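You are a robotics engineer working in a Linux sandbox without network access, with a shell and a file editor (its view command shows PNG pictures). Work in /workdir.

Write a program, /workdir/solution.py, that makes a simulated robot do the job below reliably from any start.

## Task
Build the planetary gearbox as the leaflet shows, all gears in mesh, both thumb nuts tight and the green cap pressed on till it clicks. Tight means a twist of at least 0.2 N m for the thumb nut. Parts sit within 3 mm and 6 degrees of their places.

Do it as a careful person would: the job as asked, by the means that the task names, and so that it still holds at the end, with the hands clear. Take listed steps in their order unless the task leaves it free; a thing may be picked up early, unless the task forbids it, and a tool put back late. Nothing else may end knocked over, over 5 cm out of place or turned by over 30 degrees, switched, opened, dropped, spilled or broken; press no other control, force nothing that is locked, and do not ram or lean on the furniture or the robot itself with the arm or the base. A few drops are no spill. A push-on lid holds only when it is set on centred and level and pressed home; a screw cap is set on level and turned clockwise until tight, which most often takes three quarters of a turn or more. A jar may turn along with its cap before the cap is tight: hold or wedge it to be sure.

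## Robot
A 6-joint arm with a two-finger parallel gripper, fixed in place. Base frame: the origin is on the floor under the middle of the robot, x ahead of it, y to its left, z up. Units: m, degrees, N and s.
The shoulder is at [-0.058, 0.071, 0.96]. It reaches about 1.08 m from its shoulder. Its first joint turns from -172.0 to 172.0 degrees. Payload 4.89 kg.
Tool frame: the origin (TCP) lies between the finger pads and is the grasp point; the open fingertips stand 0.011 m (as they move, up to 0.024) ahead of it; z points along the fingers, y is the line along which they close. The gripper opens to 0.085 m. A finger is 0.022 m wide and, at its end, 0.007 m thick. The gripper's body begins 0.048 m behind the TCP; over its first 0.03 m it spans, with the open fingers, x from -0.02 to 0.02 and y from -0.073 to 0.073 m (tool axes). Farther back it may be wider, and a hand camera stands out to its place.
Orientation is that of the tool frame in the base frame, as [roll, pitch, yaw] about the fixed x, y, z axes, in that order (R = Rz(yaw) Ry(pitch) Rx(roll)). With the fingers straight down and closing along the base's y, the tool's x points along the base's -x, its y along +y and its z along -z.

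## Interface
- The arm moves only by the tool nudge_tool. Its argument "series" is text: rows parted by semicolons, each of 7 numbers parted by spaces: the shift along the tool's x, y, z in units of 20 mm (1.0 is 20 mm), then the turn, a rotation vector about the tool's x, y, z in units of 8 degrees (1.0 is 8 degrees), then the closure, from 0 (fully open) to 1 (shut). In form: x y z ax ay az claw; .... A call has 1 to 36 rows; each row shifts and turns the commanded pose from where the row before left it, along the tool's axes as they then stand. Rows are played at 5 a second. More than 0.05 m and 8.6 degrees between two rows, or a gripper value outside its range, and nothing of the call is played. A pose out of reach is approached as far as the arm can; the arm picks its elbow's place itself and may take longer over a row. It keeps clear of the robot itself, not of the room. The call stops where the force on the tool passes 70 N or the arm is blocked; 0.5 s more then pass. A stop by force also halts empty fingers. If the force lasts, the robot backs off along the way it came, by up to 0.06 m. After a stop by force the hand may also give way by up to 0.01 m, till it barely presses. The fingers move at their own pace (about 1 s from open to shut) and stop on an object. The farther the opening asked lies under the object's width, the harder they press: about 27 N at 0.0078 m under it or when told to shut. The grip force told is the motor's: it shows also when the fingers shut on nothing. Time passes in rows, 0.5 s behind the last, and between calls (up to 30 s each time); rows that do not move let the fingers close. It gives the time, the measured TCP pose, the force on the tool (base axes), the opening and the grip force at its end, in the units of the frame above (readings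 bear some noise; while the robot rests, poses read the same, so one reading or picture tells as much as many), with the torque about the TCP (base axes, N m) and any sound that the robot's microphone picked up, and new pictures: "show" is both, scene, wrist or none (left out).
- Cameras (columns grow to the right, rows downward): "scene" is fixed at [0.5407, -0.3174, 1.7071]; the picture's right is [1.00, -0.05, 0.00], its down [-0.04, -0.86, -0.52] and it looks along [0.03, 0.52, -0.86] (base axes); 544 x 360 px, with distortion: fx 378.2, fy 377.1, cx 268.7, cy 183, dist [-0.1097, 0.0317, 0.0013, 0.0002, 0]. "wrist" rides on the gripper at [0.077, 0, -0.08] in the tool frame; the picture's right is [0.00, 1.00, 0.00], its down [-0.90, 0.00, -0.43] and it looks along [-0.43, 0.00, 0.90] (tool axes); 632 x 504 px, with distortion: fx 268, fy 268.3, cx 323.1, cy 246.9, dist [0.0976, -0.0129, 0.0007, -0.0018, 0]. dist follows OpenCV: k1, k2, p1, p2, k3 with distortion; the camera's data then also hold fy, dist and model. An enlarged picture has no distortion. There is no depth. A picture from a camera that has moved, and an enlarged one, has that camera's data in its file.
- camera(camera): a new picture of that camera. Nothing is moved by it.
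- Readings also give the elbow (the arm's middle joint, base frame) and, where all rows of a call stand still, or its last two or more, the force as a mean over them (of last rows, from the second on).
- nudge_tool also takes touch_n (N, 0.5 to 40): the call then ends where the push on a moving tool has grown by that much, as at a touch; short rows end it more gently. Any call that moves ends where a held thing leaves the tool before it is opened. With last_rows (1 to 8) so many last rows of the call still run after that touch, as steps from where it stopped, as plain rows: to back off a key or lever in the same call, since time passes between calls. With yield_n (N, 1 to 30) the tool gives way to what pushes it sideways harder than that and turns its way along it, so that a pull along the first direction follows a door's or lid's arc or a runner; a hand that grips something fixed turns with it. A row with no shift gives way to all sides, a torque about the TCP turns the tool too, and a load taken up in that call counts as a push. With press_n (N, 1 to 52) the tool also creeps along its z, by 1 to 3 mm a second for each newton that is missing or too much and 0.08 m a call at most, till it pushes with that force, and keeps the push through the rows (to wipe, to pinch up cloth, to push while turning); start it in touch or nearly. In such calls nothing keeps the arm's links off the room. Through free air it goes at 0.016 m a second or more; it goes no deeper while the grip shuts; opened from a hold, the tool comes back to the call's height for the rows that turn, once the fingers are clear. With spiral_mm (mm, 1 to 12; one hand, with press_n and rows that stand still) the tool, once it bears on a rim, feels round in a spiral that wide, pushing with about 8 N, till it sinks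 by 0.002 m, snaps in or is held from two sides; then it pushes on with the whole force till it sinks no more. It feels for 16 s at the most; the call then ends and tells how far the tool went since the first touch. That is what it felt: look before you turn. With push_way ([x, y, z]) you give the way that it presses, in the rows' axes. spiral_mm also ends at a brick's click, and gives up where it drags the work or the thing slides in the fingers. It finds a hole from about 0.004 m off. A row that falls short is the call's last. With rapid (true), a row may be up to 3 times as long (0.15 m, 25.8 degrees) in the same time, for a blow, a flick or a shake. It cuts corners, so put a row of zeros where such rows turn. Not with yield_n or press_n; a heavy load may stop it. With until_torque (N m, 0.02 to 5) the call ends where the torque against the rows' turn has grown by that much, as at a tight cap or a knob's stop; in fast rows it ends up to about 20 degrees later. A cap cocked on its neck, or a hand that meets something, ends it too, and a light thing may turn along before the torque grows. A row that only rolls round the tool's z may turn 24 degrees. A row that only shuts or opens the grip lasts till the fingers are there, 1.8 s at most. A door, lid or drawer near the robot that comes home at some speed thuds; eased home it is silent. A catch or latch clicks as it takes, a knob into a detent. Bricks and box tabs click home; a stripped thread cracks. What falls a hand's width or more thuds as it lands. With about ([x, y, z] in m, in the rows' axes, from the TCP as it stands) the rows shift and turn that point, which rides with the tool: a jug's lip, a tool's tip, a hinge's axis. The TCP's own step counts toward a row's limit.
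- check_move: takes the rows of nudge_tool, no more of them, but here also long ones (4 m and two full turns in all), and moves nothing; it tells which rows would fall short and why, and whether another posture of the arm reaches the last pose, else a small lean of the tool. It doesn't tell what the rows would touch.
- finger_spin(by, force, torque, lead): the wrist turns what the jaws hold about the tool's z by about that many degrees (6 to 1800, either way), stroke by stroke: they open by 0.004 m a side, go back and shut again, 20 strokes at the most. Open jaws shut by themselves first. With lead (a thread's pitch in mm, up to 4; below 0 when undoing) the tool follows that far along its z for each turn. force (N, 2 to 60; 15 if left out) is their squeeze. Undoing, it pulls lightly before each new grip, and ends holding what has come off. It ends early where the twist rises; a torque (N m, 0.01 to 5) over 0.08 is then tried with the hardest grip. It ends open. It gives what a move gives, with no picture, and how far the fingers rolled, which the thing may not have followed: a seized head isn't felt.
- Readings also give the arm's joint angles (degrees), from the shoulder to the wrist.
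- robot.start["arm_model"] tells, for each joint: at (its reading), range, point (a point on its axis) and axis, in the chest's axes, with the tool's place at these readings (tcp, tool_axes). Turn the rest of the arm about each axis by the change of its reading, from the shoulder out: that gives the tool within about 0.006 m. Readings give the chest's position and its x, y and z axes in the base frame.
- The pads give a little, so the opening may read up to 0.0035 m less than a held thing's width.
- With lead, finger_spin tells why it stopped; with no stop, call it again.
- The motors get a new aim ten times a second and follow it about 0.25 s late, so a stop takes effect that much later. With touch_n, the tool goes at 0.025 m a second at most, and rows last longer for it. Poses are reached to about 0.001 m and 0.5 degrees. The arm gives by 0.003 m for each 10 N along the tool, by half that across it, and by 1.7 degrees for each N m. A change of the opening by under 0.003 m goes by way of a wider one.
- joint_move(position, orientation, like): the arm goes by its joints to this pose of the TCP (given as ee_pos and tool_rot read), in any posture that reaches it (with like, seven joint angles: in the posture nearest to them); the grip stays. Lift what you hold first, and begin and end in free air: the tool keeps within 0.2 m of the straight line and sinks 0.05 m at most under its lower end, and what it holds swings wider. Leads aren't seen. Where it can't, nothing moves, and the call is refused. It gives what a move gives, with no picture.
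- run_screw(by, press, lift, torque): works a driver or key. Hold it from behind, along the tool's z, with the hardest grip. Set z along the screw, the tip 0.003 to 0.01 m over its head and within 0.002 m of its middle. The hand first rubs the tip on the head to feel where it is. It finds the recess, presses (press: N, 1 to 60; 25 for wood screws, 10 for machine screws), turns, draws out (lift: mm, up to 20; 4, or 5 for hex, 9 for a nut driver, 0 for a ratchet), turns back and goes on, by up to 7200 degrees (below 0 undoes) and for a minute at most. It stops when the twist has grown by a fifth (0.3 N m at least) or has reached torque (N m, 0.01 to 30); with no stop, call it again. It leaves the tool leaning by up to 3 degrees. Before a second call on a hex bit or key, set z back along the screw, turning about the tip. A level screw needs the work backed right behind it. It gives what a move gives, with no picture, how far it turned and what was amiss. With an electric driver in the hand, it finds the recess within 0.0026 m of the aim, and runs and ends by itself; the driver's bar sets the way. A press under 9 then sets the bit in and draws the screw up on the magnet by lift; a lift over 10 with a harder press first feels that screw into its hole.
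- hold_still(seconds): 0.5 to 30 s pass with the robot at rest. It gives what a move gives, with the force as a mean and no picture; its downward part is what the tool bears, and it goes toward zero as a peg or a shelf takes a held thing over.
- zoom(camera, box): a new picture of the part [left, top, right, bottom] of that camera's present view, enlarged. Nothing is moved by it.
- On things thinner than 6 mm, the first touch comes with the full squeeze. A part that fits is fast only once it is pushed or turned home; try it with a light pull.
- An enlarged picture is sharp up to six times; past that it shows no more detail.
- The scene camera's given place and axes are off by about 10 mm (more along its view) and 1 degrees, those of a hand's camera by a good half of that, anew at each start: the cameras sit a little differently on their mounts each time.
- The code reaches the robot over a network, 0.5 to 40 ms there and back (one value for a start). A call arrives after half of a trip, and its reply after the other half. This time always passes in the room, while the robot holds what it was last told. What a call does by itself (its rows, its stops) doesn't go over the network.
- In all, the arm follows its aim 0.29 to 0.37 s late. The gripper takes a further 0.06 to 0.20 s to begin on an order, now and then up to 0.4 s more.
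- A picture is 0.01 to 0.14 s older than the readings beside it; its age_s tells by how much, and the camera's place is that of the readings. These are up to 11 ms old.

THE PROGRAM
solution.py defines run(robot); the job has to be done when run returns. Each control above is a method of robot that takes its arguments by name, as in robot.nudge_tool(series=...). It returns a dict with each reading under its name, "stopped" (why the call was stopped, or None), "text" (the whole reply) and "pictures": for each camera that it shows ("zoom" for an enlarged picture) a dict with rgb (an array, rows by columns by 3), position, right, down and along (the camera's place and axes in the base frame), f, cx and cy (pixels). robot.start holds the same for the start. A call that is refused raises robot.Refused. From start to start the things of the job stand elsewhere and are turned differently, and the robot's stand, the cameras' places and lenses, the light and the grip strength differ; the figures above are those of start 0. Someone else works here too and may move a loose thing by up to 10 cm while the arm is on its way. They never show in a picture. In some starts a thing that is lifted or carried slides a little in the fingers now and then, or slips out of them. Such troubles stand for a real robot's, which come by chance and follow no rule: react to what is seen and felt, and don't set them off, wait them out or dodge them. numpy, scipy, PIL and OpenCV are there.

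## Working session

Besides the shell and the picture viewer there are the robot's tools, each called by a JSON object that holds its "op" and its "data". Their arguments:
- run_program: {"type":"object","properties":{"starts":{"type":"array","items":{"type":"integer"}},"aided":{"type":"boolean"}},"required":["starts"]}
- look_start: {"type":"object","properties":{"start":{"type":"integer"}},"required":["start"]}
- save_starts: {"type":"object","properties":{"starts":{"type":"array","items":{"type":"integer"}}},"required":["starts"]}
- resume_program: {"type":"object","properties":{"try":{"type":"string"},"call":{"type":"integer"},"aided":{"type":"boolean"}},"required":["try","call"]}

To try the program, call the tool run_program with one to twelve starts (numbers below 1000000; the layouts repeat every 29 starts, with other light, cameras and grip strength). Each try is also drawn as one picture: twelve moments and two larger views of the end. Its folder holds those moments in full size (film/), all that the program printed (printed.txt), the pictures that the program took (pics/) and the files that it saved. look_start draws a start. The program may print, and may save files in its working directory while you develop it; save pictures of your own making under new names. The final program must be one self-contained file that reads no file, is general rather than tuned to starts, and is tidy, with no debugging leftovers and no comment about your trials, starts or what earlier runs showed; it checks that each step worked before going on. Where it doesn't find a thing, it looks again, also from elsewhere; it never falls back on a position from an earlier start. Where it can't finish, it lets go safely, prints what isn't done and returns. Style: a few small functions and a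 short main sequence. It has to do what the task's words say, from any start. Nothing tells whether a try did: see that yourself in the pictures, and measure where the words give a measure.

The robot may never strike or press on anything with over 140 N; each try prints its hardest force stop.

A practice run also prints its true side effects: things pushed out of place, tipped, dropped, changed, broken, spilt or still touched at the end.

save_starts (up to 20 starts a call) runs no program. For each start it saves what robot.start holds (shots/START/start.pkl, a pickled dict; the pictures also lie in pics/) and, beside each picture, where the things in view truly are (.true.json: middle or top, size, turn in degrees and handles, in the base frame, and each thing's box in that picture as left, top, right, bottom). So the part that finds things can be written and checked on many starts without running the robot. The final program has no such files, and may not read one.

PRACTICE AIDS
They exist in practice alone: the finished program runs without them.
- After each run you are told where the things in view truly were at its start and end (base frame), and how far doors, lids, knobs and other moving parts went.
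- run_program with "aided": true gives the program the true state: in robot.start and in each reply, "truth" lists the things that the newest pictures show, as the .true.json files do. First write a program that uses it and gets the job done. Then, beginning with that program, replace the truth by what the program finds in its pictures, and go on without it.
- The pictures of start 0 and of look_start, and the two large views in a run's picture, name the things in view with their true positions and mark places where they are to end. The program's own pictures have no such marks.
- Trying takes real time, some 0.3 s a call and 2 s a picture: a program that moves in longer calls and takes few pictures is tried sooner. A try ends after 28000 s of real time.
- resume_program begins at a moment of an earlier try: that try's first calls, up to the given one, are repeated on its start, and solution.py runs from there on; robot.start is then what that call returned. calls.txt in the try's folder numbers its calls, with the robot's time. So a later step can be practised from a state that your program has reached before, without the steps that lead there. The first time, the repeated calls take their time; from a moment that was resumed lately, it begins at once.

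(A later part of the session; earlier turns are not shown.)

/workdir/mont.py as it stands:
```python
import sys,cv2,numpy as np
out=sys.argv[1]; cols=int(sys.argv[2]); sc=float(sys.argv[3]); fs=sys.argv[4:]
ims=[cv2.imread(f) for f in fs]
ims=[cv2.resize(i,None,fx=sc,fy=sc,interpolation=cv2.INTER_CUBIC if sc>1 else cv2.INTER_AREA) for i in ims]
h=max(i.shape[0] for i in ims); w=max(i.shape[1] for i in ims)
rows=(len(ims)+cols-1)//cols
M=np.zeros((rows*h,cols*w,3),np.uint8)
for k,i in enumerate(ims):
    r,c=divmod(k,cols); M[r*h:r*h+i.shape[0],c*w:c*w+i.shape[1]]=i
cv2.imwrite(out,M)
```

View /workdir/v/a.png

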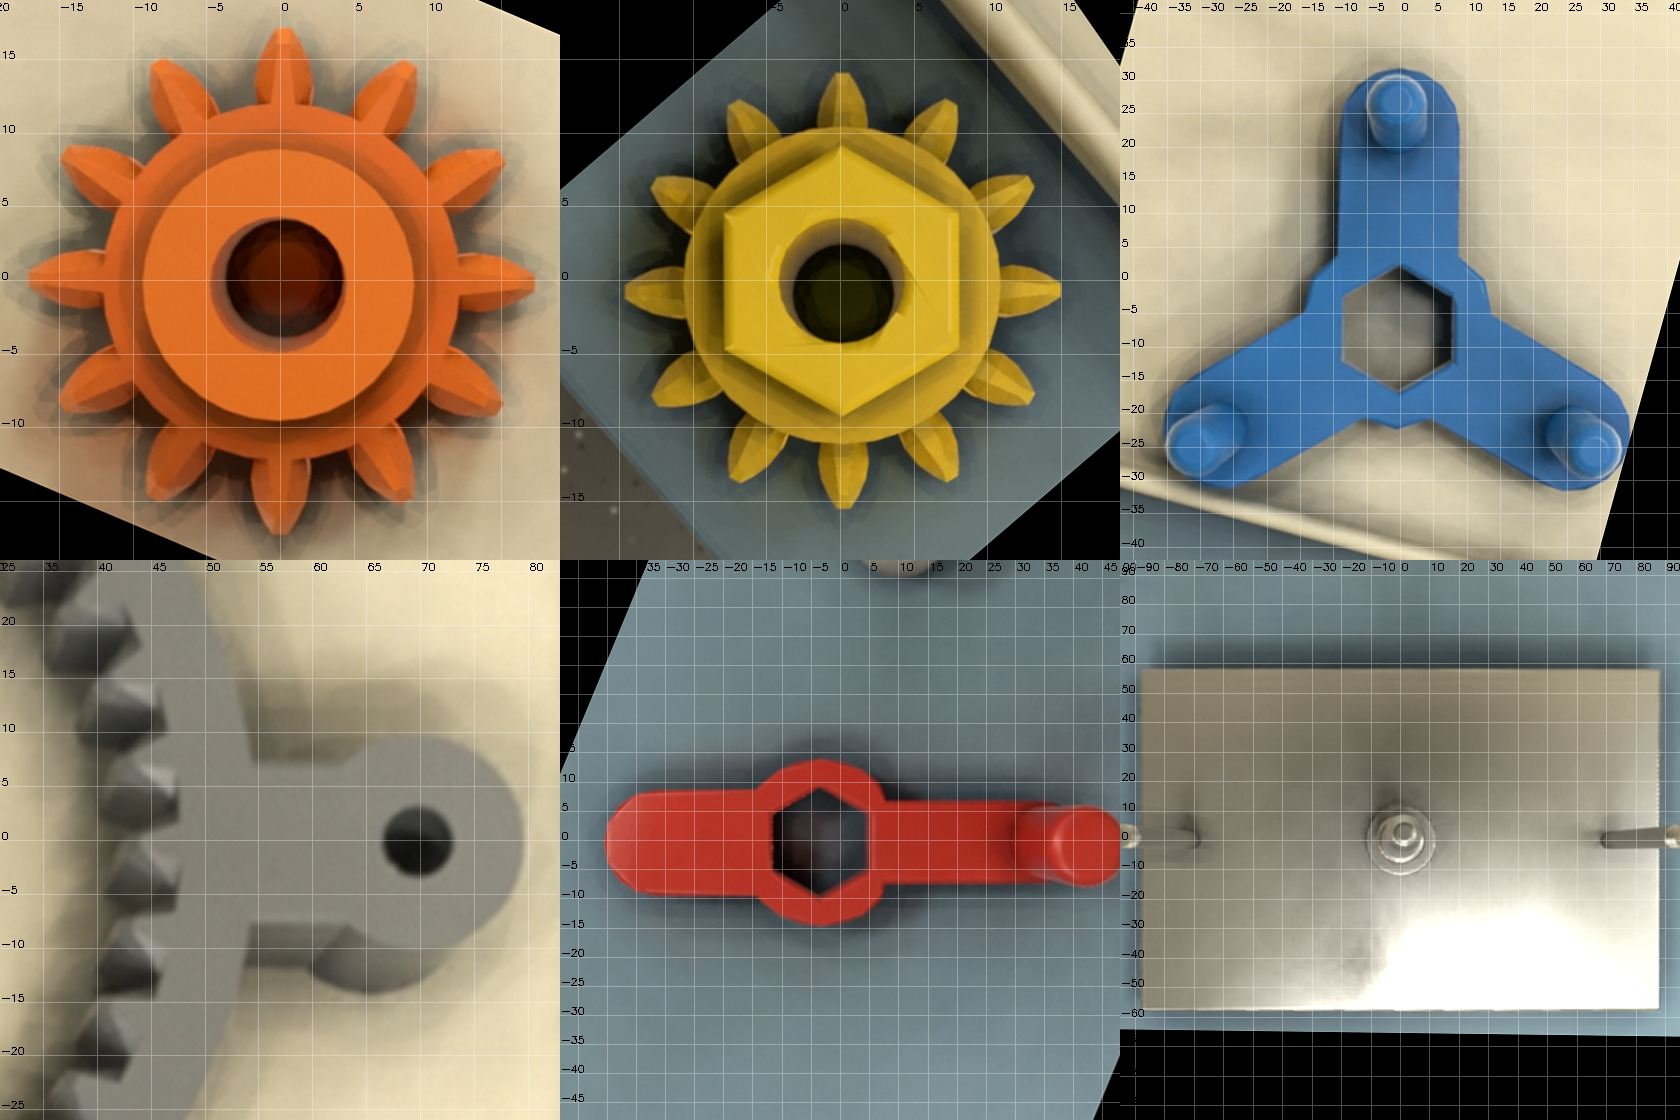

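```bash
cd /workdir; cat > src/a_geom.py <<'E'
"""Builds the two-stage planetary gearbox in the order of its leaflet.

Lengths are in millimetres and angles in degrees; a pose is a 4 x 4 matrix.
Every part is located by fitting the edges of its shape to hand-camera pictures.
"""
import cv2
import numpy as np
from scipy.optimize import least_squares
from scipy.spatial.transform import Rotation


# ---------------------------------------------------------------- poses

def pose(x=0.0, y=0.0, z=0.0, yaw=0.0):
    return screw([x, y, z, 0, 0, yaw])


def screw(six):
    """The pose with this shift and this rotation vector."""
    T = np.eye(4)
    T[:3, :3] = cv2.Rodrigues(np.radians(np.asarray(six[3:], float)))[0]
    T[:3, 3] = six[:3]
    return T


def unscrew(T):
    return np.r_[T[:3, 3], Rotation.from_matrix(T[:3, :3]).as_rotvec(degrees=True)]


def inv(T):
    return np.linalg.inv(T)


def apply(T, points):
    return np.asarray(points, float) @ T[:3, :3].T + T[:3, 3]


def nudged(T, six):
    """T shifted along the base axes and turned about its own origin."""
    step = screw(six)
    step[:3, 3] += T[:3, 3] - step[:3, :3] @ T[:3, 3]
    return step @ T


def at_height(T, z):
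    return pose(z=z - T[2, 3]) @ T


def yaw_of(T):
    return np.degrees(np.arctan2(T[1, 0], T[0, 0]))


def tilt_of(T):
    return np.degrees(np.arccos(np.clip(T[2, 2], -1, 1)))


def wrap(angle, period=360.0):
    return (angle + period / 2) % period - period / 2


def apart(A, B):
    """Level distance between two poses."""
    return np.hypot(*(A[:2, 3] - B[:2, 3]))


def unit(v):
    return v / np.maximum(np.linalg.norm(v, axis=-1, keepdims=True), 1e-9)


E
cat > src/b_shape.py <<'E'
# ---------------------------------------------------------------- shapes

def disc(radius, x=0.0, y=0.0, sides=36, phase=0.0):
    angles = np.radians(phase + np.arange(sides) * 360 / sides)
    return np.c_[x + radius * np.cos(angles), y + radius * np.sin(angles)]


def bar(*stations):
    """Outline that is symmetric about the x axis, from (x, half width) pairs."""
    side = np.array(stations, float)
    return np.r_[side * [1, -1], side[::-1]]


def around(count, outline, low, high, phase=0.0):
    """Copies of a prism, spread evenly about the z axis."""
    return [(outline @ pose(yaw=phase + k * 360 / count)[:2, :2].T, low, high) for k in range(count)]


class Shape:
    """A union of upright prisms (outline, low, high), less holes that go right through."""

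    def __init__(self, prisms, holes=(), period=360.0, spacing=0.7):
        self.period = period
        self.corners = np.vstack([np.c_[o, np.full(len(o), z)] for o, *ends in prisms for z in ends])
        self.radius = np.hypot(*self.corners[:, :2].T).max()
        self.height = self.corners[:, 2].max()
        self.middle = np.array([0, 0, self.height / 2])
        self._rasterise(prisms, holes)
        walls = list(prisms)
        for hole in holes:
            beside = self._cell(hole[0] + 0.5 * unit(hole[0] - hole.mean(0)))
            walls.append((hole[::-1], self.low[beside], self.high[beside]))
        edges = np.concatenate([self._edge_samples(*wall, spacing) for wall in walls])
        point, _, one, other = edges.transpose(1, 0, 2)
        buried = self.holds(point + 0.4 * one - 0.2 * other) | self.holds(point + 0.4 * other - 0.2 * one)
        self.edges = edges[~buried & self.holds(point - 0.2 * (one + other))]

    def _cell(self, points):
        index = np.clip(np.rint((points[..., :2] + self.radius + 1) * 10), 0, len(self.low) - 1).astype(int)
        return index[..., 1], index[..., 0]

    def _rasterise(self, prisms, holes):
        size = int(20 * (self.radius + 1)) + 1
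        self.low = np.full((size, size), np.inf, np.float32)
        self.high = -self.low
        for outline, low, high in list(prisms) + [(hole, None, None) for hole in holes]:
            corners = np.rint((outline + self.radius + 1) * 160).astype(np.int32)
            inside = cv2.fillPoly(np.zeros((size, size), np.uint8), [corners], 1, shift=4) > 0
            self.low[inside] = np.inf if low is None else np.minimum(self.low[inside], low)
            self.high[inside] = -np.inf if low is None else np.maximum(self.high[inside], high)

    @staticmethod
    def _edge_samples(outline, low, high, spacing):
        """Rows of (point, direction, normal of one face, normal of the other face)."""
        up = np.array([0.0, 0.0, 1.0])
        corners = np.c_[outline, np.zeros(len(outline))]
        sides = np.roll(corners, -1, 0) - corners
        normals = unit(np.cross(sides, up))
        rows = []
        for corner, side, normal, before in zip(corners, sides, normals, np.roll(normals, 1, 0)):
            count = max(1, round(np.linalg.norm(side) / spacing))
            for share in (np.arange(count) + 0.5) / count:
                rows.append([corner + share * side + high * up, unit(side), normal, up])
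                rows.append([corner + share * side + low * up, unit(side), normal, -up])
            if np.cross(before, normal)[2] > 0:
                rows += [[corner + z * up, up, normal, before] for z in np.arange(low + spacing / 2, high, spacing)]
        return np.array(rows)

    def holds(self, points):
        cell = self._cell(points)
        return (points[..., 2] > self.low[cell]) & (points[..., 2] < self.high[cell])

    def hides(self, points, eye):
        """Which of the points this shape hides from the eye, all in its own frame."""
        rays = unit(eye - points)
        reach = np.hypot(self.radius, self.height / 2)
        nearest = ((self.middle - points) * rays).sum(1)
        steps = np.maximum(nearest - reach, 0.3)[:, None] + 2 * reach * np.linspace(0, 1, 48) ** 1.5
        return self.holds(points[:, None] + steps[..., None] * rays[:, None]).any(1)

    def seen_edges(self, eye):
        """Edge samples that show from the eye: outlines, and rims whose two faces both show."""
        point, way, one, other = self.edges.transpose(1, 0, 2)
        first, second = (((eye - point) * normal).sum(1) > 0 for normal in (one, other))
        edges = self.edges[(first != second) | (first & second & (way[:, 2] == 0))]
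        return edges[~self.hides(edges[:, 0] + 0.2 * (edges[:, 2] + edges[:, 3]), eye)]


E
cat > src/d_view.py <<'E'
# ---------------------------------------------------------------- fitting shapes to pictures

class View:
    """An undistorted picture with its camera's pose and the (shape, pose) pairs that block it."""

    def __init__(self, picture, camera, blockers=()):
        self.rgb = np.ascontiguousarray(picture["rgb"])
        self.f, self.centre = picture["f"], np.array([picture["cx"], picture["cy"]])
        self.size = np.array(self.rgb.shape[1::-1])
        self.camera, self.blockers = camera, list(blockers)
        smooth = cv2.GaussianBlur(20 * np.sqrt(self.rgb.astype(np.float32) + 10), (0, 0), 1.0)
        self.slopes = [cv2.Sobel(smooth, -1, dx, 1 - dx) / 8 for dx in (1, 0)]

    def project(self, points, camera=None):
        local = apply(inv(self.camera if camera is None else camera), points)
        return local[..., :2] / local[..., 2:] * self.f + self.centre

    def on_level(self, pixels, z):
        """Where the rays of these pixels meet the height z."""
        flat = (np.asarray(pixels, float) - self.centre) / self.f
        rays = flat @ self.camera[:3, :2].T + self.camera[:3, 2]
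        return self.camera[:3, 3] + rays * (z - self.camera[2, 3]) / rays[..., 2:]

    def scale(self, T):
        """Pixels to the millimetre at this pose."""
        return self.f / apply(inv(self.camera), T[:3, 3])[2]

    def outline(self, shape, T):
        """The shape's visible edge points, with their pixels and outward normals in the picture."""
        eye = self.camera[:3, 3]
        edges = shape.seen_edges(apply(inv(T), eye))
        for other, where in self.blockers:
            edges = edges[~other.hides(apply(inv(where) @ T, edges[:, 0]), apply(inv(where), eye))]
        point, way, one, other = edges.transpose(1, 0, 2)
        pixels, ahead, outside = (self.project(apply(T, point + 0.1 * d)) for d in (0, way, one + other))
        normals = unit(ahead - pixels)[:, ::-1] * [1, -1]
        normals *= np.sign(((outside - pixels) * normals).sum(1))[:, None]
        keep = ((pixels > 3) & (pixels < self.size - 4)).all(1)
        keep &= np.linalg.norm(ahead - pixels, axis=1) > 0.03 * self.scale(T)
        return point[keep], pixels[keep], normals[keep]

    def find_edges(self, pixels, normals, reach):
        """How far along each normal the likeliest edge lies, and how clear it is (0 to 1)."""
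        steps = np.arange(-reach - 1, reach + 1.01, 0.5)
        where = (pixels[:, None] + steps[:, None] * normals[:, None]).astype(np.float32)
        dx, dy = (cv2.remap(slope, where, None, cv2.INTER_CUBIC) for slope in self.slopes)
        nx, ny = normals.T[:, :, None, None]
        slope = np.linalg.norm(dx * nx + dy * ny, axis=2)
        clean = np.maximum(slope - 1.5 * np.linalg.norm(dy * nx - dx * ny, axis=2), 0)[:, 1:-1]
        left, here, right = slope[:, :-2], slope[:, 1:-1], slope[:, 2:]
        clean *= (here >= left) & (here > right)
        best = np.arange(len(pixels)), (np.sqrt(clean) * np.exp(-(steps[1:-1] / reach) ** 2)).argmax(1)
        bend = np.maximum(2 * here[best] - left[best] - right[best], 1e-6)
        offsets = steps[1:-1][best[1]] + np.clip(0.25 * (right[best] - left[best]) / bend, -0.25, 0.25)
        return offsets, clean[best] ** 2 / (clean[best] ** 2 + 1.5 ** 2)

    def match(self, shape, T, reach):
        """Edge points of the shape, the pixels where they are seen, normals and weights."""
        points, pixels, normals = self.outline(shape, T)
        if not len(points):
            return points, pixels, normals, np.zeros(0)
        offsets, weights = self.find_edges(pixels, normals, reach)
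        return points, pixels + offsets[:, None] * normals, normals, weights

    def misfit(self, match, T, camera=None):
        points, pixels, normals, _ = match
        return ((self.project(apply(T, points), camera) - pixels) * normals).sum(1)

    def support(self, shape, T):
        """The share of the shape's edges that the picture bears out."""
        slack = max(1.0, 0.2 * self.scale(T))
        match = self.match(shape, T, 2 * slack)
        if len(match[0]) < 20:
            return 0.0
        return np.mean(match[3] * np.exp(-0.5 * (self.misfit(match, T) / slack) ** 2))


FLAT, UPRIGHT, FREE = (50, 50, 0, 0, 0, 50), (50, 50, 50, 0, 0, 50), (50,) * 6


def refine(views, shape, T, freedom=UPRIGHT, reach=1.5):
    """Draws the shape onto the nearby edges; freedom is the expected error of each coordinate."""
    spread = np.array(freedom, float)
    axes = np.flatnonzero(spread)
    moved = np.zeros(len(axes))
    for share in (1, 1, 0.6, 0.35, 0.2, 0):
        rows, errors = [np.diag(3 / spread[axes])], [3 * moved / spread[axes]]
        if not shape.period:
            rows.append(30 * np.r_[0, 0, 0, T[:3, 2]][None, axes])
            errors.append([0.0])
        for view in views:
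            pixels = np.clip(share * reach * view.scale(T), 2.5, 40)
            match = view.match(shape, T, pixels)
            error = view.misfit(match, T)
            weight = np.sqrt(match[3] / (1 + (3 * error / pixels) ** 2))
            slopes = [view.misfit(match, nudged(T, 0.01 * np.eye(6)[k])) - error for k in axes]
            rows.append(100 * np.array(slopes).T * weight[:, None])
            errors.append(error * weight)
        step = np.zeros(6)
        step[axes] = np.linalg.lstsq(np.vstack(rows), -np.concatenate(errors), rcond=None)[0]
        moved += step[axes]
        T = nudged(T, step)
    return T, np.mean([view.support(shape, T) for view in views])


def edge_field(view, shrink):
    """Edge directions of the shrunk picture as doubled angles, so that clutter cancels."""
    small = cv2.resize(20 * np.sqrt(view.rgb.astype(np.float32) + 10), None, fx=shrink, fy=shrink,
                       interpolation=cv2.INTER_AREA)
    dx, dy = (cv2.Scharr(small, -1, k, 1 - k) / 32 for k in (1, 0))
    field = np.dstack([(dx * dx - dy * dy).sum(2), (2 * dx * dy).sum(2)])
    size = np.sqrt(np.linalg.norm(field, axis=2, keepdims=True))
    return cv2.GaussianBlur(field / (size * (size + 12) + 1e-6), (0, 0), 0.7)


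def search(view, shape, guesses, within, freedom=UPRIGHT):
    """The best fit of the shape that is turned like one of the guesses and lies near it."""
    grain = max(shape.radius / 45, 0.4)
    shrink = min(1.0, 1 / (grain * view.scale(guesses[0])))
    field = edge_field(view, shrink)
    span = int(within * view.scale(guesses[0]) * shrink) + 1
    found = []
    for T in guesses:
        _, pixels, normals = view.outline(shape, T)
        if len(pixels) < 20:
            continue
        cells = np.rint((pixels + 0.5) * shrink - 0.5).astype(int)
        corner, size = cells.min(0), np.ptp(cells, axis=0) + 1
        stencil = np.zeros((size[1], size[0], 2), np.float32)
        nx, ny = normals.T
        np.add.at(stencil, tuple((cells - corner).T[::-1]), np.c_[nx * nx - ny * ny, 2 * nx * ny])
        window = cv2.warpAffine(field, np.c_[np.eye(2), span - corner], tuple(int(s) for s in size + 2 * span))
        _, score, _, place = cv2.minMaxLoc(cv2.matchTemplate(window, stencil, cv2.TM_CCORR))
        middle = apply(T, shape.middle)
        seen = view.on_level(view.project(middle) + (np.array(place) - span) / shrink, middle[2])
        found.append((score / len(pixels), pose(*(seen - middle)) @ T))
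    found.sort(key=lambda item: -item[0])
    fits = [refine([view], shape, T, freedom, 3 * grain) for _, T in found[:3]]
    return max(fits, key=lambda fit: fit[1], default=(guesses[0], 0.0))


def turns(shape, T):
    """The pose T at every distinct turn of the shape about the vertical."""
    step = min(5.0, 200 / shape.radius)
    return [nudged(T, [0, 0, 0, 0, 0, yaw]) for yaw in np.arange(0, shape.period or 1, step)]


E
cat > x/dims.py <<'E'
import pickle,time,sys
exec(open('src/a_geom.py').read()+open('src/b_shape.py').read()+open('src/d_view.py').read())
x=np.load('x/cal0.npy')
L=pickle.load(open('runs/003_start0/log.pkl','rb')); L2=pickle.load(open('runs/004_start0/log.pkl','rb'))
def V(l):
    p=l['pic']; T=np.eye(4); T[:3,:3]=Rotation.from_matrix(np.array([p['right'],p['down'],p['along']]).T).as_matrix(); T[:3,3]=p['position']*1e3
    return View(p,T@screw(x[:6]))
def gear(p): return [(disc(p['root']),0,p['gh'])]+around(12,bar((11.5,p['w0']),(14,p['w1']),(15.5,p['w2']),(p['tip'],p['w3'])),p['t0'],p['t1'])
G=dict(root=12,gh=11,w0=1.7,w1=1.9,w2=1.4,tip=17,w3=.5,t0=2,t1=9)
M=dict(
 planet=(lambda p:Shape(gear(p)+[(disc(p['hub']),p['gh'],p['h'])],[disc(p['hole'])],30),dict(G,hub=8.5,h=20,hole=4.2),[L[1],L[2],L[4]],pose(420,358,744)),
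 sun=(lambda p:Shape(gear(dict(G,**p))+[(disc(p['hub']),11,p['hh']),(disc(p['hex'],sides=6,phase=30),p['hh'],p['h'])],[disc(p['hole'])],60),dict(t0=2,t1=9,hub=11.5,hh=22,hex=9.24,h=29,hole=4.2),[L[5],L[6],L[8]],pose(243,521,740)),
 carrier=(lambda p:Shape([(disc(p['hub'],sides=12),0,p['t'])]+around(3,bar((10,p['w']),(30,p['w'])),0,p['t'],90)+around(3,disc(p['e'],30),0,p['t'],90)+around(3,disc(p['pin'],30),p['t'],p['ph'],90)+around(3,disc(p['top'],30),p['h']-.5,p['h'],90),[disc(p['hex'],sides=6,phase=30)],120,1),dict(hub=14,t=7,w=9,e=9,pin=4,ph=25.5,top=2.3,h=28,hex=9.5),[L[9],L[10],L[12]],pose(392,590,744)),
 ring=(lambda p:Shape([(disc(p['R'],sides=72),0,p['h'])]+around(2,bar((50,p['w']),(70,p['w'])),0,p['h'])+around(2,disc(p['e'],p['d']),0,p['h']),[np.vstack([o for o,_,_ in around(36,np.array([(p['tip'],-p['g0']),(p['root'],-p['g1']),(p['root'],p['g1']),(p['tip'],p['g0'])]),0,0)]),disc(p['hole'],p['d']),disc(p['hole'],-p['d'])],180,1.5),dict(R=54.5,h=11,w=7.5,e=10,d=70,hole=3.3,tip=43,root=48,g0=3,g1=1.2),[L[13],L[14],L[16]],pose(503,476,744)),
 crank=(lambda p:Shape([(disc(p['hub']),0,p['t']),(bar((-p['l'],p['w']),(-9,p['w'])),0,p['t']),(disc(p['w'],-p['l']),0,p['t']),(bar((9,p['w2']),(p['k'],p['w2'])),0,p['t2']),(disc(p['w2'],p['k']),0,p['t2']),(disc(p['kr'],p['k']),p['t2'],p['h'])],[disc(p['hex'],sides=6,phase=30)],360,1),dict(hub=14,t=7,l=27,w=9,w2=7,k=35,t2=6,kr=6,h=30,hex=9.5),L2[1:4],pose(472,193,740)),
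 cap=(lambda p:Shape([(disc(p['r']),0,p['h'])],[],0),dict(r=11,h=13),L2[4:7],None),
 nut=(lambda p:Shape([(disc(p['r'],sides=12),p['l'],p['h']),(disc(7),0,p['l'])],[disc(p['hole'])],30),dict(r=13,l=4,h=14,hole=3.3),L2[7:10],None),
 base=(lambda p:Shape([(bar((-p['a'],p['b']),(p['a'],p['b'])),0,p['t']),(disc(p['r1']),p['t'],p['h1']),(disc(p['r2']),p['h1'],p['h2']),(disc(p['r3']),p['h2'],p['h3']),(disc(p['r4']),p['h4']-.5,p['h4'])]+around(2,disc(p['r5'],70),p['t'],p['h5'])+around(2,disc(p['r6'],70),p['h6']-.5,p['h6']),[],180,1.5),dict(a=88,b=58,t=10,r1=12,h1=13,r2=7.8,h2=20,r3=4,h3=89,r4=2,h4=91,r5=3,h5=72,r6=2,h6=74),[L[25],L2[15],L2[20],L2[12],L2[16],L2[18],L2[19],L2[21],L2[22],L2[23],L2[24]],pose(613,272,740)),
)
def draw(v,s,T):
    im=np.clip(v.rgb[:,:,::-1]*1.2,0,255).astype(np.uint8).copy()
    for u in v.outline(s,T)[1]: cv2.circle(im,tuple(np.rint(u*16).astype(int)),12,(255,255,0),-1,cv2.LINE_AA,4)
    return im
def energy(vs,s,T):
    e=0
    for v in vs:
        _,px,n=v.outline(s,T)
        if not len(px): continue
        dx,dy=(cv2.remap(g,px[None].astype(np.float32),None,cv2.INTER_CUBIC)[0] for g in v.slopes)
        e+=np.sqrt(np.linalg.norm(dx*n[:,:1]+dy*n[:,1:],axis=1)).mean()
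    return e/len(vs)
if __name__=='__main__':
  for name in sys.argv[1:]:
    mk,p,ls,T=M[name]; vs=[V(l) for l in ls]; s=mk(p)
    if T is None: T=pose(*vs[0].on_level([316,252],748)[:2],740)
    t=time.time(); T,q=search(vs[0],s,turns(s,T),15,FLAT); print(name,'search',time.time()-t,q)
    T,q=refine(vs,s,T,FLAT)
    for sc in (1,.4,.15):
        for k in p:
            big=k[0] in 'htlk' and k not in('hub','hole','hex','tip','kr') or k in('gh','ph')
            c=[p[k]+d*sc*(1 if big else .3) for d in (0,-2,-1,1,2)]
            p[k]=c[int(np.argmax([energy(vs,mk(dict(p,**{k:a})),T) for a in c]))]
        s=mk(p); T,q=refine(vs,s,T,FLAT)
    print(name,{k:round(v,2) for k,v in p.items()},unscrew(T).round(2),q)
    for v in vs[:3]:
        for fr in (UPRIGHT,FREE):
            T1,q1=refine([v],s,T,fr); print('   ',unscrew(inv(T)@T1).round(2),round(q1,2),end='')
        print()
    for i,v in enumerate(vs): cv2.imwrite(f'v/d_{name}{i}.png',draw(v,s,T))
E
export OMP_NUM_THREADS=1; (time python3 x/dims.py planet sun carrier crank cap nut > v/o1.txt 2>&1) & time python3 x/dims.py ring base; wait; cat v/o1.txt
```

```text
ring search 0.5161764621734619 0.2880813420936644
ring {'R': 55.13, 'h': 10.4, 'w': 8.04, 'e': 10.04, 'd': 70.0, 'hole': 2.74, 'tip': 43.05, 'root': 48.0, 'g0': 3.04, 'g1': 1.16} [502.87 476.21 744.     0.     0.    29.92] 0.3763357995181272
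    [-0.2   0.28 -0.13  0.    0.    0.08] 0.39    [-0.35  0.09  0.03  1.98 -2.11 -0.02] 0.45
    [ 0.11 -0.01  0.04  0.    0.   -0.08] 0.41    [ 0.22 -0.   -0.43  0.45 -0.6   0.09] 0.41
    [ 0.03 -0.09  0.29  0.    0.   -0.01] 0.41    [ 0.02 -0.14  0.16 -0.26 -0.48  0.17] 0.42
base search 0.5677382946014404 0.5286273510401948
base {'a': 88.54, 'b': 57.7, 't': 10.0, 'r1': 11.58, 'h1': 14.15, 'r2': 7.25, 'h2': 20.3, 'r3': 3.96, 'h3': 89.4, 'r4': 1.7, 'h4': 89.0, 'r5': 2.96, 'h5': 73.85, 'r6': 2.0, 'h6': 74.0} [613.21 271.97 740.     0.     0.   140.99] 0.5617829804704937
    [-0.11 -0.33 -0.47  0.    0.    0.1 ] 0.5    [-0.03 -0.9  -0.76 -0.99 -0.02 -0.03] 0.6
    [ 0.25  0.08 -1.25  0.    0.    0.1 ] 0.55    [ 0.22 -0.06 -0.76 -0.23 -0.39  0.07] 0.55
    [ 0.32 -0.02  0.29  0.    0.   -0.02] 0.7    [ 0.58 -0.19  0.69 -0.23 -0.22 -0.04] 0.76
planet search 0.12447571754455566 0.8086259439311465
planet {'root': 12.0, 'gh': 11.4, 'w0': 1.92, 'w1': 1.94, 'w2': 1.58, 'tip': 17.21, 'w3': 0.41, 't0': 2.0, 't1': 9.75, 'hub': 8.5, 'h': 20.4, 'hole': 4.25} [419.97 358.06 744.     0.     0.     7.52] 0.8086105747422291
    [-0.04  0.07 -0.24  0.    0.   -0.  ] 0.87    [-0.06  0.08 -0.24  0.02  0.07 -0.  ] 0.87
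    [ 0.2   0.08 -0.36  0.    0.   -0.02] 0.82    [ 0.2   0.09 -0.34  0.06 -0.03 -0.01] 0.82
    [ 0.11 -0.16 -0.3   0.    0.   -0.06] 0.8    [ 0.12 -0.15 -0.3   0.05 -0.08 -0.03] 0.81
sun search 0.11640310287475586 0.8127930898542459
sun {'t0': 1.75, 't1': 10.0, 'hub': 11.5, 'hh': 21.4, 'hex': 9.2, 'h': 29.0, 'hole': 4.25} [243.12 520.78 740.     0.     0.    34.13] 0.7801874696208393
    [-0.05 -0.03  0.22  0.    0.    0.04] 0.89    [-0.06  0.01  0.21  0.09  0.03  0.06] 0.9
    [-0.41 -0.06  0.7   0.    0.    0.02] 0.78    [-0.4  -0.01  0.67  0.16  0.02  0.13] 0.77
    [-0.    0.42  0.62  0.    0.    0.08] 0.76    [ 0.04  0.45  0.67 -0.04 -0.17  0.16] 0.76
carrier search 0.18000149726867676 0.5958895699406499
carrier {'hub': 14.76, 't': 8.0, 'w': 8.96, 'e': 8.88, 'pin': 4.08, 'ph': 25.65, 'top': 2.3, 'h': 28.75, 'hex': 9.64} [ 3.9191e+02  5.9008e+02  7.4400e+02  0.0000e+00  0.0000e+00 -5.0000e-01] 0.6465795096602228
    [-0.03 -0.03  0.09  0.    0.   -0.03] 0.67    [-0.02 -0.02  0.1   0.07 -0.06 -0.03] 0.67
    [ 0.08  0.13 -0.12  0.    0.   -0.  ] 0.65    [ 0.09  0.23 -0.18  0.61 -0.19  0.01] 0.65
    [ 0.13 -0.11 -0.24  0.    0.    0.02] 0.65    [ 0.13 -0.1  -0.23  0.01 -0.05  0.03] 0.65
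crank search 0.2225484848022461 0.5543604441419866
crank {'hub': 14.14, 't': 8.15, 'l': 28.0, 'w': 9.0, 'w2': 7.01, 'k': 37.55, 't2': 8.3, 'kr': 5.79, 'h': 28.9, 'hex': 9.57} [471.97 192.82 740.     0.     0.    67.14] 0.6954910411694003
    [ 0.04 -0.03 -0.11  0.    0.   -0.05] 0.78    [ 0.11 -0.04  0.18 -0.12 -0.98 -0.02] 0.8
    [ 0.03  0.08 -0.08  0.    0.   -0.01] 0.72    [ 0.42 -0.07 -0.61 -0.26 -1.22  0.16] 0.73
    [-0.06 -0.02  0.27  0.    0.   -0.03] 0.69    [-0.21 -0.29 -0.09 -0.56  0.6  -0.37] 0.72
cap search 0.012730598449707031 0.8195435899588658
cap {'r': 10.96, 'h': 12.15} [5.4420e+02 1.3851e+02 7.4000e+02 0.0000e+00 0.0000e+00 5.0000e-02] 0.8514502486435956
    [ 0.03 -0.02  0.18  0.    0.    0.  ] 0.97    [-0.47 -0.3   0.4  -1.41  2.54  0.02] 0.96
    [ 0.22  0.37 -0.87  0.    0.    0.  ] 0.82    [ 0.24  0.39 -1.18 -1.31  1.01  0.01] 0.86
    [ 0.38 -0.43 -0.77  0.    0.   -0.  ] 0.82    [ 0.33 -0.39 -0.93  1.16  1.12 -0.01] 0.89
nut search 0.04559516906738281 0.33681262644353177
nut {'r': 12.7, 'l': 5.55, 'h': 14.0, 'hole': 3.21} [574.56  29.9  740.     0.     0.     6.73] 0.3033824815353913
    [-0.32 -0.18 -0.87  0.    0.    0.58] 0.34    [-0.3  -0.54 -0.93 -1.96  0.2  -0.45] 0.35
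    [ 0.37  0.29 -0.47  0.    0.    1.19] 0.39    [ 2.22  2.56 -1.04  8.21 -4.94  0.76] 0.56
    [-0.19  0.63  1.36  0.    0.    1.84] 0.17    [  1.91   2.51   1.82   8.45 -10.15   8.72] 0.25
real	0m22.492s
user	0m22.072s
sys	0m0.160s

real	0m41.950s
user	1m2.754s
sys	0m1.182s
```

```bash
cd /workdir; python3 mont.py v/a.png 3 0.85 v/d_nut[012].png v/d_sun1.png v/d_base[08].png
```

```text
(no output)
```

View /workdir/v/a.png

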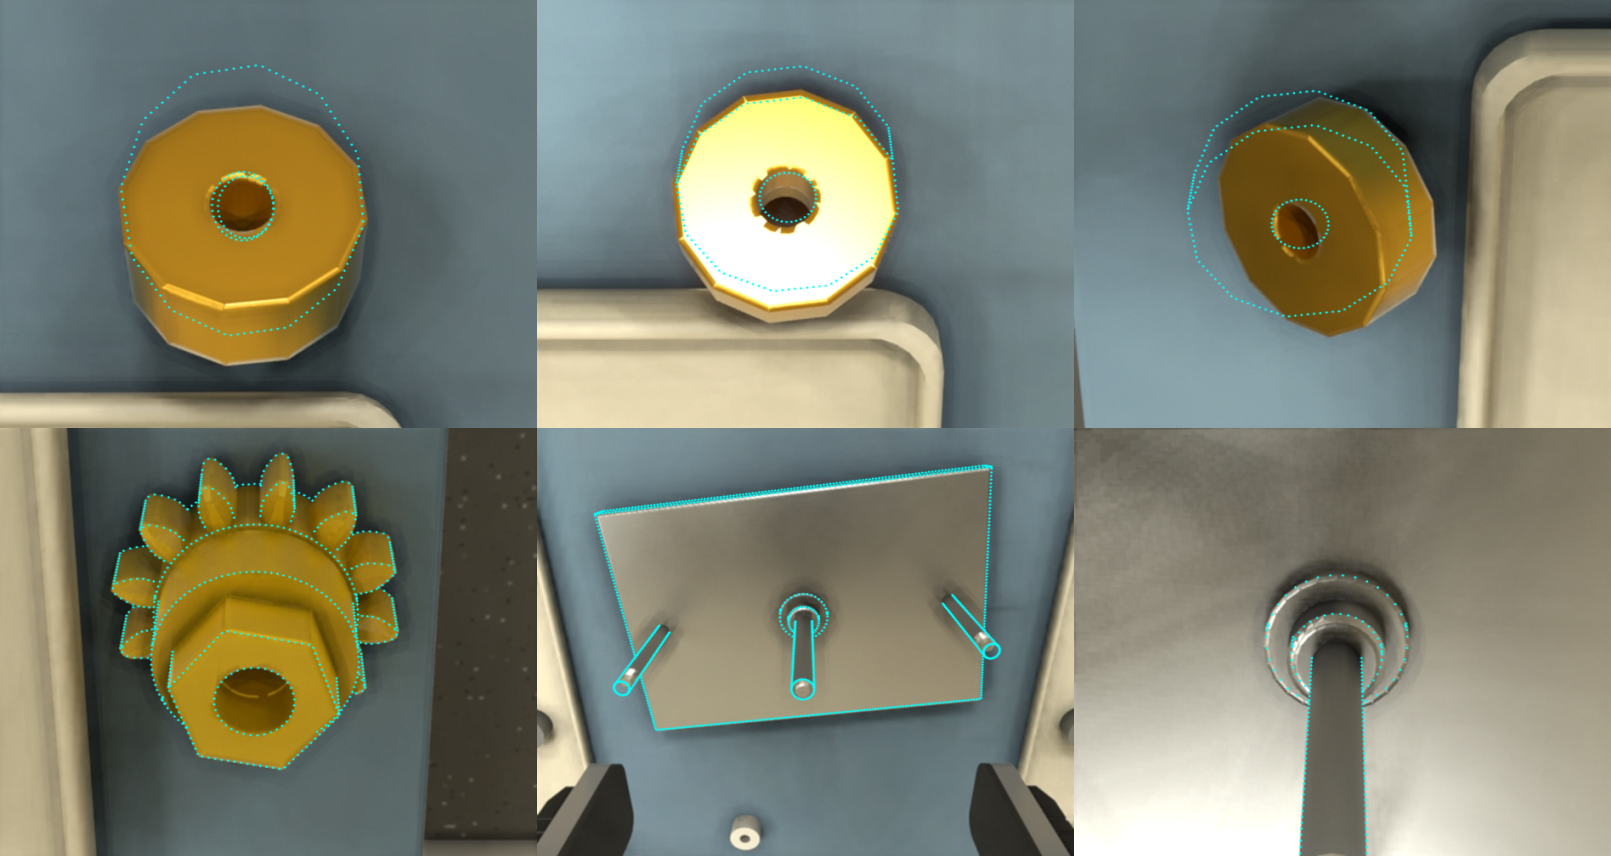

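```bash
cd /workdir; python3 - <<'E'
s=open('x/dims.py').read()
s=s.replace("h5=72,r6=2,h6=74","h5=67,r6=1.8,h6=69").replace("r4=2,h4=91","r4=1.8,h4=91").replace("pose(503,476,744)","pose(503,476,744,-45)").replace("r1=12,h1=13,r2=7.8","r1=12,h1=13,r2=7.8")
s=s.replace("T,q=search(vs[0],s,turns(s,T),15,FLAT);","FL=FREE if name=='nut' else FLAT; T,q=search(vs[0],s,[T] if name=='ring' else [T@pose(z=4,yaw=a)@screw([0,0,0,30,0,0])@pose(yaw=b) for a in range(0,360,20) for b in (0,10,20)] if name=='nut' else turns(s,T),15,FL);").replace("refine(vs,s,T,FLAT)","refine(vs,s,T,FL)")
open('x/dims.py','w').write(s)
E
export OMP_NUM_THREADS=1; (python3 x/dims.py nut ring > v/o1.txt 2>&1) & python3 x/dims.py base; wait; cat v/o1.txt;  python3 mont.py v/a.png 3 0.85 v/d_nut[0].png v/d_ring1.png v/d_base[2579].png
```

```text
base search 0.6009435653686523 0.5849358539855292
base {'a': 87.91, 'b': 57.73, 't': 10.7, 'r1': 11.79, 'h1': 14.4, 'r2': 7.4, 'h2': 20.3, 'r3': 3.96, 'h3': 89.15, 'r4': 1.8, 'h4': 89.0, 'r5': 2.96, 'h5': 68.85, 'r6': 1.8, 'h6': 69.0} [613.28 271.92 740.     0.     0.   140.99] 0.6469740174602561
    [ 0.04 -0.17  0.13  0.    0.    0.02] 0.61    [ 0.09 -0.37 -0.15 -0.45 -0.06  0.03] 0.65
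    [ 0.36 -0.06 -0.83  0.    0.    0.03] 0.67    [ 0.33 -0.21 -0.72 -0.29 -0.14  0.05] 0.72
    [-0.01 -0.03 -0.23  0.    0.   -0.05] 0.74    [ 0.11 -0.18 -0.05 -0.25 -0.12 -0.03] 0.79
nut search 0.2001664638519287 0.6484242956253895
nut {'r': 12.58, 'l': 4.25, 'h': 14.0, 'hole': 3.63} [581.06  36.07 745.27  35.2  -23.81 -22.05] 0.7456559580045464
    [0.11 0.84 0.91 0.16 0.39 0.46] 0.75    [ 0.31  1.3   1.25  1.02 -0.3  -0.18] 0.8
    [-0.14 -1.06 -3.64 -0.23 -0.55 -0.66] 0.66    [ 0.49 -0.45 -2.73  1.77 -3.18 -0.15] 0.74
    [-0.12  0.21  0.12  0.14  0.33  0.39] 0.79    [-0.2   0.63  0.38  0.68 -0.06 -0.01] 0.79
ring search 0.07298707962036133 0.21789025743144624
ring {'R': 54.98, 'h': 11.0, 'w': 7.42, 'e': 9.96, 'd': 70.0, 'hole': 3.18, 'tip': 42.97, 'root': 47.55, 'g0': 2.66, 'g1': 1.11} [502.75 476.28 744.     0.     0.   -45.09] 0.37809111389614186
    [-0.19 -0.08 -0.18  0.    0.    0.03] 0.41    [-0.17 -0.09 -0.17 -0.09  0.11  0.03] 0.4
    [ 0.11  0.01  0.01  0.    0.   -0.03] 0.41    [ 0.11 -0.01  0.05 -0.11  0.03 -0.02] 0.41
    [0.08 0.07 0.08 0.   0.   0.  ] 0.37    [ 0.1   0.07 -0.04  0.05 -0.19  0.  ] 0.37
```

View /workdir/v/a.png

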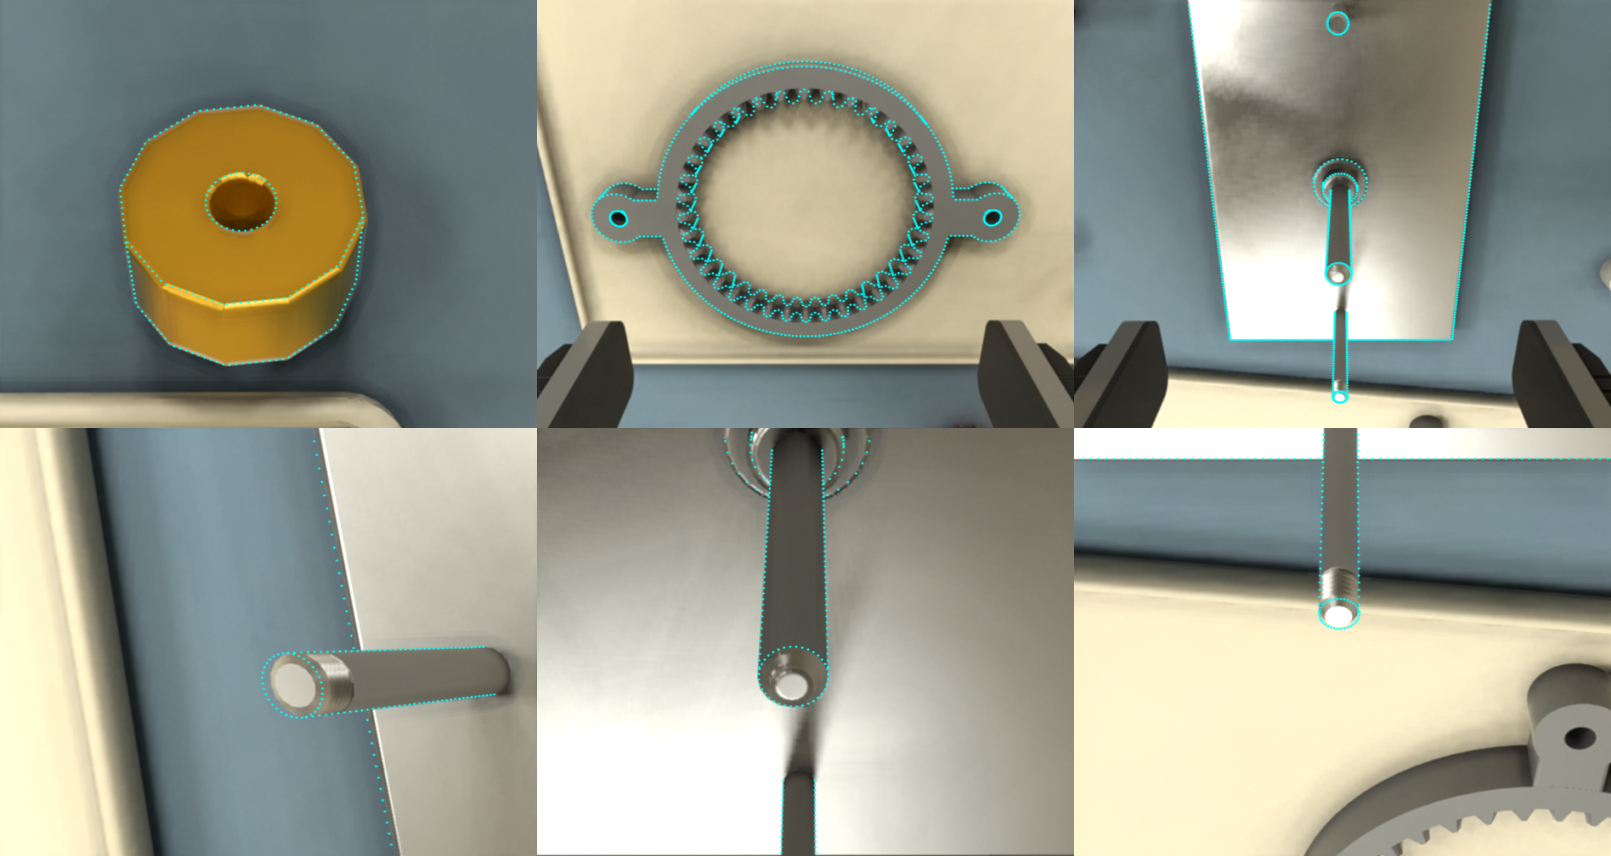

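```bash
cd /workdir; cat > src/c_parts.py <<'E'
def gear_prisms():
    tooth = bar((11.5, 1.9), (14, 1.95), (15.5, 1.55), (17.2, 0.45))
    return [(disc(12), 0, 11.2)] + around(12, tooth, 1.9, 9.7)


def hexagon(across_flats):
    return disc(across_flats / np.sqrt(3), sides=6, phase=30)


SHAPES = {
    "base": Shape([(bar((-87.8, 57.8), (87.8, 57.8)), 9, 10), (disc(11.8), 10, 14), (disc(7.4), 14, 20.3),
                   (disc(4), 20.3, 88.8), (disc(1.8), 90.4, 91)]
                  + around(2, disc(3, 70), 10, 68) + around(2, disc(1.8, 70), 69, 69.6), [], 180, 2),
    "carrier": Shape([(disc(14.7, sides=12), 0, 8)] + around(3, bar((10, 9), (30, 9)), 0, 8, 90)
                     + around(3, disc(8.9, 30), 0, 8, 90) + around(3, disc(4, 30), 8, 25.6, 90)
                     + around(3, disc(2.3, 30, sides=18), 27.7, 28.3, 90), [hexagon(16.6)], 120, 1),
    "short spacer": Shape([(disc(9, sides=72), 0, 11)], [disc(3.3)], 0),
    "long spacer": Shape([(disc(9, sides=72), 0, 18)], [disc(3.3)], 0),
    "ring": Shape([(disc(55, sides=72), 0, 11)] + around(2, bar((50, 7.45), (70, 7.45)), 0, 11)
                  + around(2, disc(10, 70, sides=60), 0, 11),
                  [disc(47.6, sides=36, phase=5), disc(3.25, 70), disc(3.25, -70)], 180, 2),
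    "planet": Shape(gear_prisms() + [(disc(8.5, sides=72), 11.2, 20.3)], [disc(4.25)], 30),
    "sun": Shape(gear_prisms() + [(disc(11.5), 11.2, 21.2), (hexagon(16), 21.2, 28.8)], [disc(4.25)], 60),
    "nut": Shape([(disc(8), 0, 4.2), (disc(12.6, sides=12), 4.2, 14)], [disc(3.5)], 30),
    "crank": Shape([(disc(14.1), 0, 8), (bar((-28, 9), (-9, 9)), 0, 8), (disc(9, -28), 0, 8),
                    (bar((9, 7), (37.5, 7)), 0, 8), (disc(7, 37.5), 0, 8), (disc(5.8, 37.5), 8, 29)],
                   [hexagon(16.6)], 360, 1),
    "cap": Shape([(disc(11, sides=72), 0, 12)], [], 0),
}
FINGER = Shape([(bar((-12, 4.5), (12, 4.5)), 0, 60), (bar((-15, 12), (15, 12)) + [0, 12], 18, 75)], spacing=20)


E
cat > src/e_arm.py <<'E'
# ---------------------------------------------------------------- the arm
# The hand's frame has its origin between the shut fingertips, z up the fingers, x towards the camera.

HAND_IN_TOOL = screw([0, 0, 24, 180, 0, 0])
FULL_OPENING = 85.0
ARM_ORIGIN, ARM_LENGTH, ARM_OFFSET = np.array([60.0, 0.0, 960.0]), 837.0, 134.0
HAND_LENGTH, WRIST_LENGTH = 266.0, 100.0


class Trouble(Exception):
    """A step did not work out."""


def posture(hand):
    """How far the arm is stretched (1 is straight) and how far its last joint is rolled."""
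    wrist = apply(hand, [0, 0, HAND_LENGTH]) - ARM_ORIGIN
    swing = np.arctan2(wrist[1], wrist[0]) - np.arcsin(min(1, ARM_OFFSET / np.hypot(*wrist[:2])))
    side = np.array([-np.sin(swing), np.cos(swing), 0])
    out = unit(np.cross(side, hand[:3, 2]))
    stretch = np.linalg.norm(wrist - ARM_OFFSET * side - WRIST_LENGTH * out) / ARM_LENGTH
    return stretch, np.degrees(np.arctan2(out @ hand[:3, 1], -out @ hand[:3, 0]))


def reachable(hand):
    stretch, roll = posture(hand)
    return stretch < 0.99 and abs(roll) < 160


def picture_pose(picture):
    T = pose(*1000 * np.asarray(picture["position"]))
    T[:3, :3] = Rotation.from_matrix(np.c_[picture["right"], picture["down"], picture["along"]]).as_matrix()
    return T


def between(start, goal, step):
    """Poses along the straight way, rolling the wrist the way that its joint allows."""
    roll = posture(goal)[1] - posture(start)[1]
    turn = unscrew(inv(start) @ goal @ pose(yaw=-roll))[3:]
    shift = goal[:3, 3] - start[:3, 3]

    def at(share):
        return pose(*share * shift) @ start @ screw([0, 0, 0, *share * turn]) @ pose(yaw=share * roll)

    angle = 100 * np.linalg.norm(unscrew(inv(start) @ at(0.01))[3:])
    count = int(np.ceil(max(np.linalg.norm(shift) / step, angle / 8, 1)))
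    return [at((k + 1) / count) for k in range(count)]


class Arm:
    """Moves the hand in the base frame and takes pictures with its camera."""

    def __init__(self, robot):
        self.robot, self.opening = robot, FULL_OPENING
        self.note(robot.start)
        self.aim = self.hand
        self.lens = robot.start["pictures"]["wrist"]
        self.mount = inv(self.hand) @ picture_pose(self.lens)

    def note(self, reply):
        tool = pose(*1000 * np.array(reply["ee_pos"]))
        tool[:3, :3] = Rotation.from_euler("xyz", reply["tool_rot"], degrees=True).as_matrix()
        self.reply, self.hand, self.width = reply, tool @ HAND_IN_TOOL, 1000 * reply["width"]
        if reply["stopped"]:
            self.aim = self.hand
        return reply["stopped"]

    def play(self, path, **options):
        """Follows the poses, one row each; returns why it was stopped, if it was."""
        for first in range(0, len(path), 36):
            rows = []
            for hand in path[first:first + 36]:
                step = unscrew(HAND_IN_TOOL @ inv(self.aim) @ hand @ inv(HAND_IN_TOOL))
                rows.append(" ".join(f"{v:.5f}" for v in (*step[:3] / 20, *step[3:] / 8,
                                                          1 - self.opening / FULL_OPENING)))
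                self.aim = hand
            if self.note(self.robot.nudge_tool(series=";".join(rows), **options)):
                break
        return self.reply["stopped"]

    def move(self, *goals, step=35.0, rest=0, **options):
        path = [self.aim]
        for goal in goals:
            path += between(path[-1], goal, step)
        return self.play(path[1:] + path[-1:] * rest, **options)

    def travel(self, goal, height):
        """Up to the height, across and down to the goal."""
        height = max(height, self.aim[2, 3], goal[2, 3])
        stopped = self.move(at_height(self.aim, height), at_height(goal, height), goal, rest=2)
        if stopped:
            raise Trouble(f"the arm was stopped: {stopped}")

    def settle(self, goal):
        """Goes to a pose close by, as exactly as the arm can."""
        tool = goal @ inv(HAND_IN_TOOL)
        angles = Rotation.from_matrix(tool[:3, :3]).as_euler("xyz", degrees=True)
        self.aim = goal
        self.note(self.robot.joint_move(position=(tool[:3, 3] / 1000).tolist(), orientation=angles.tolist(),
                                        like=self.reply["joint angles"]))

    def set_fingers(self, opening):
        self.opening = opening
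        self.play([self.aim] * 2)

    def fingers(self):
        return [(FINGER, self.hand @ pose(yaw=yaw) @ pose(0, self.width / 2 + 3.5, -1)) for yaw in (0, 180)]

    def look(self, points, margin, blockers=()):
        """An enlarged picture that takes in the points and a margin round them."""
        lens = self.lens
        size = np.array(lens["rgb"].shape[1::-1])
        spread = np.reshape(points, (-1, 1, 3)) + np.c_[disc(margin, sides=8), np.zeros(8)]
        local = apply(inv(self.hand @ self.mount), spread.reshape(-1, 3))
        flat = np.clip(local[:, :2] / np.maximum(local[:, 2:], 1), -1.2, 1.2)
        pixels = flat * (1 + lens["dist"][0] * (flat ** 2).sum(1, keepdims=True)) * lens["f"] + [lens["cx"], lens["cy"]]
        half = np.clip((np.ptp(pixels, axis=0) / size).max(), 1 / 6, 1) * size / 2
        middle = np.clip((pixels.min(0) + pixels.max(0)) / 2, half, size - half)
        reply = self.robot.zoom(camera="wrist", box=[int(round(v)) for v in (*middle - half, *middle + half)])
        return View(reply["pictures"]["zoom"], self.hand @ self.mount, [*blockers, *self.fingers()])


def facing(point, distance, ahead=0.0):
    """A hand pose that has the point this far under its fingertips, leaning out if it has to."""
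    upright = pose(*point)
    upright = upright @ pose(yaw=-posture(upright)[1])
    for lean in range(0, 60, 3):
        hand = upright @ screw([0, 0, 0, 0, lean, 0]) @ pose(-ahead, 0, distance)
        if posture(hand)[0] < 0.96:
            break
    return hand


E
cat > x/e4.py <<'E'
import pickle,time
def run(robot):
    arm=Arm(robot); sc=robot.start['pictures']['scene']
    v=View(sc,picture_pose(sc))
    hsv=cv2.cvtColor(v.rgb,cv2.COLOR_RGB2HSV)
    m=cv2.inRange(hsv,(4,150,60),(16,255,255))
    n,_,st,cen=cv2.connectedComponentsWithStats(m)
    P=v.on_level(cen[1:][st[1:,4]>=6],750)
    c=v.on_level(v.centre,750)
    print('centre',c,np.median(P,0),len(P))
    F=pose(*c,np.degrees(np.arctan2(c[1],c[0])))
    log=[]
    for k,(a,b) in enumerate([(-270,370),(0,370),(270,370),(270,0),(270,-370),(0,-370),(-270,-370),(-270,0),(0,0)]):
        p=apply(F,[a+20,b,0]); H=at_height(facing(p,350),1100)
        try: arm.travel(H,1100)
        except Trouble as e: print(e)
        w=arm.look(p,190)
        print(k,p.round(),posture(H),arm.reply['joint angles'],unscrew(inv(H)@arm.hand).round(1),w.f)
        log.append(dict(pic=dict(rgb=w.rgb,f=w.f,cx=w.centre[0],cy=w.centre[1]),camera=w.camera,p=p))
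    pickle.dump(log,open('log.pkl','wb'))
    arm.opening=14
    for yaw in (0,90):
        H=pose(c[0]-60,c[1]-60,930,yaw_of(v.camera)+180-yaw)
        if not reachable(H): continue
        arm.travel(H,930); u=v.project(apply(H,[0,0,90]))
        robot.zoom(camera='scene',box=[int(u[0]-90),max(0,int(u[1]-60)),int(u[0]+90),int(u[1]+60)])
E
cat src/[a-e]_*.py x/e4.py > solution.py; python3 -c "
import time;t=time.time()
import solution as s;print(time.time()-t,{k:len(v.edges) for k,v in s.SHAPES.items()})"
```

```text
0.7474782466888428 {'base': 4364, 'carrier': 3308, 'short spacer': 1368, 'long spacer': 2088, 'ring': 1692, 'planet': 2940, 'sun': 2688, 'nut': 744, 'crank': 1824, 'cap': 1368}
```

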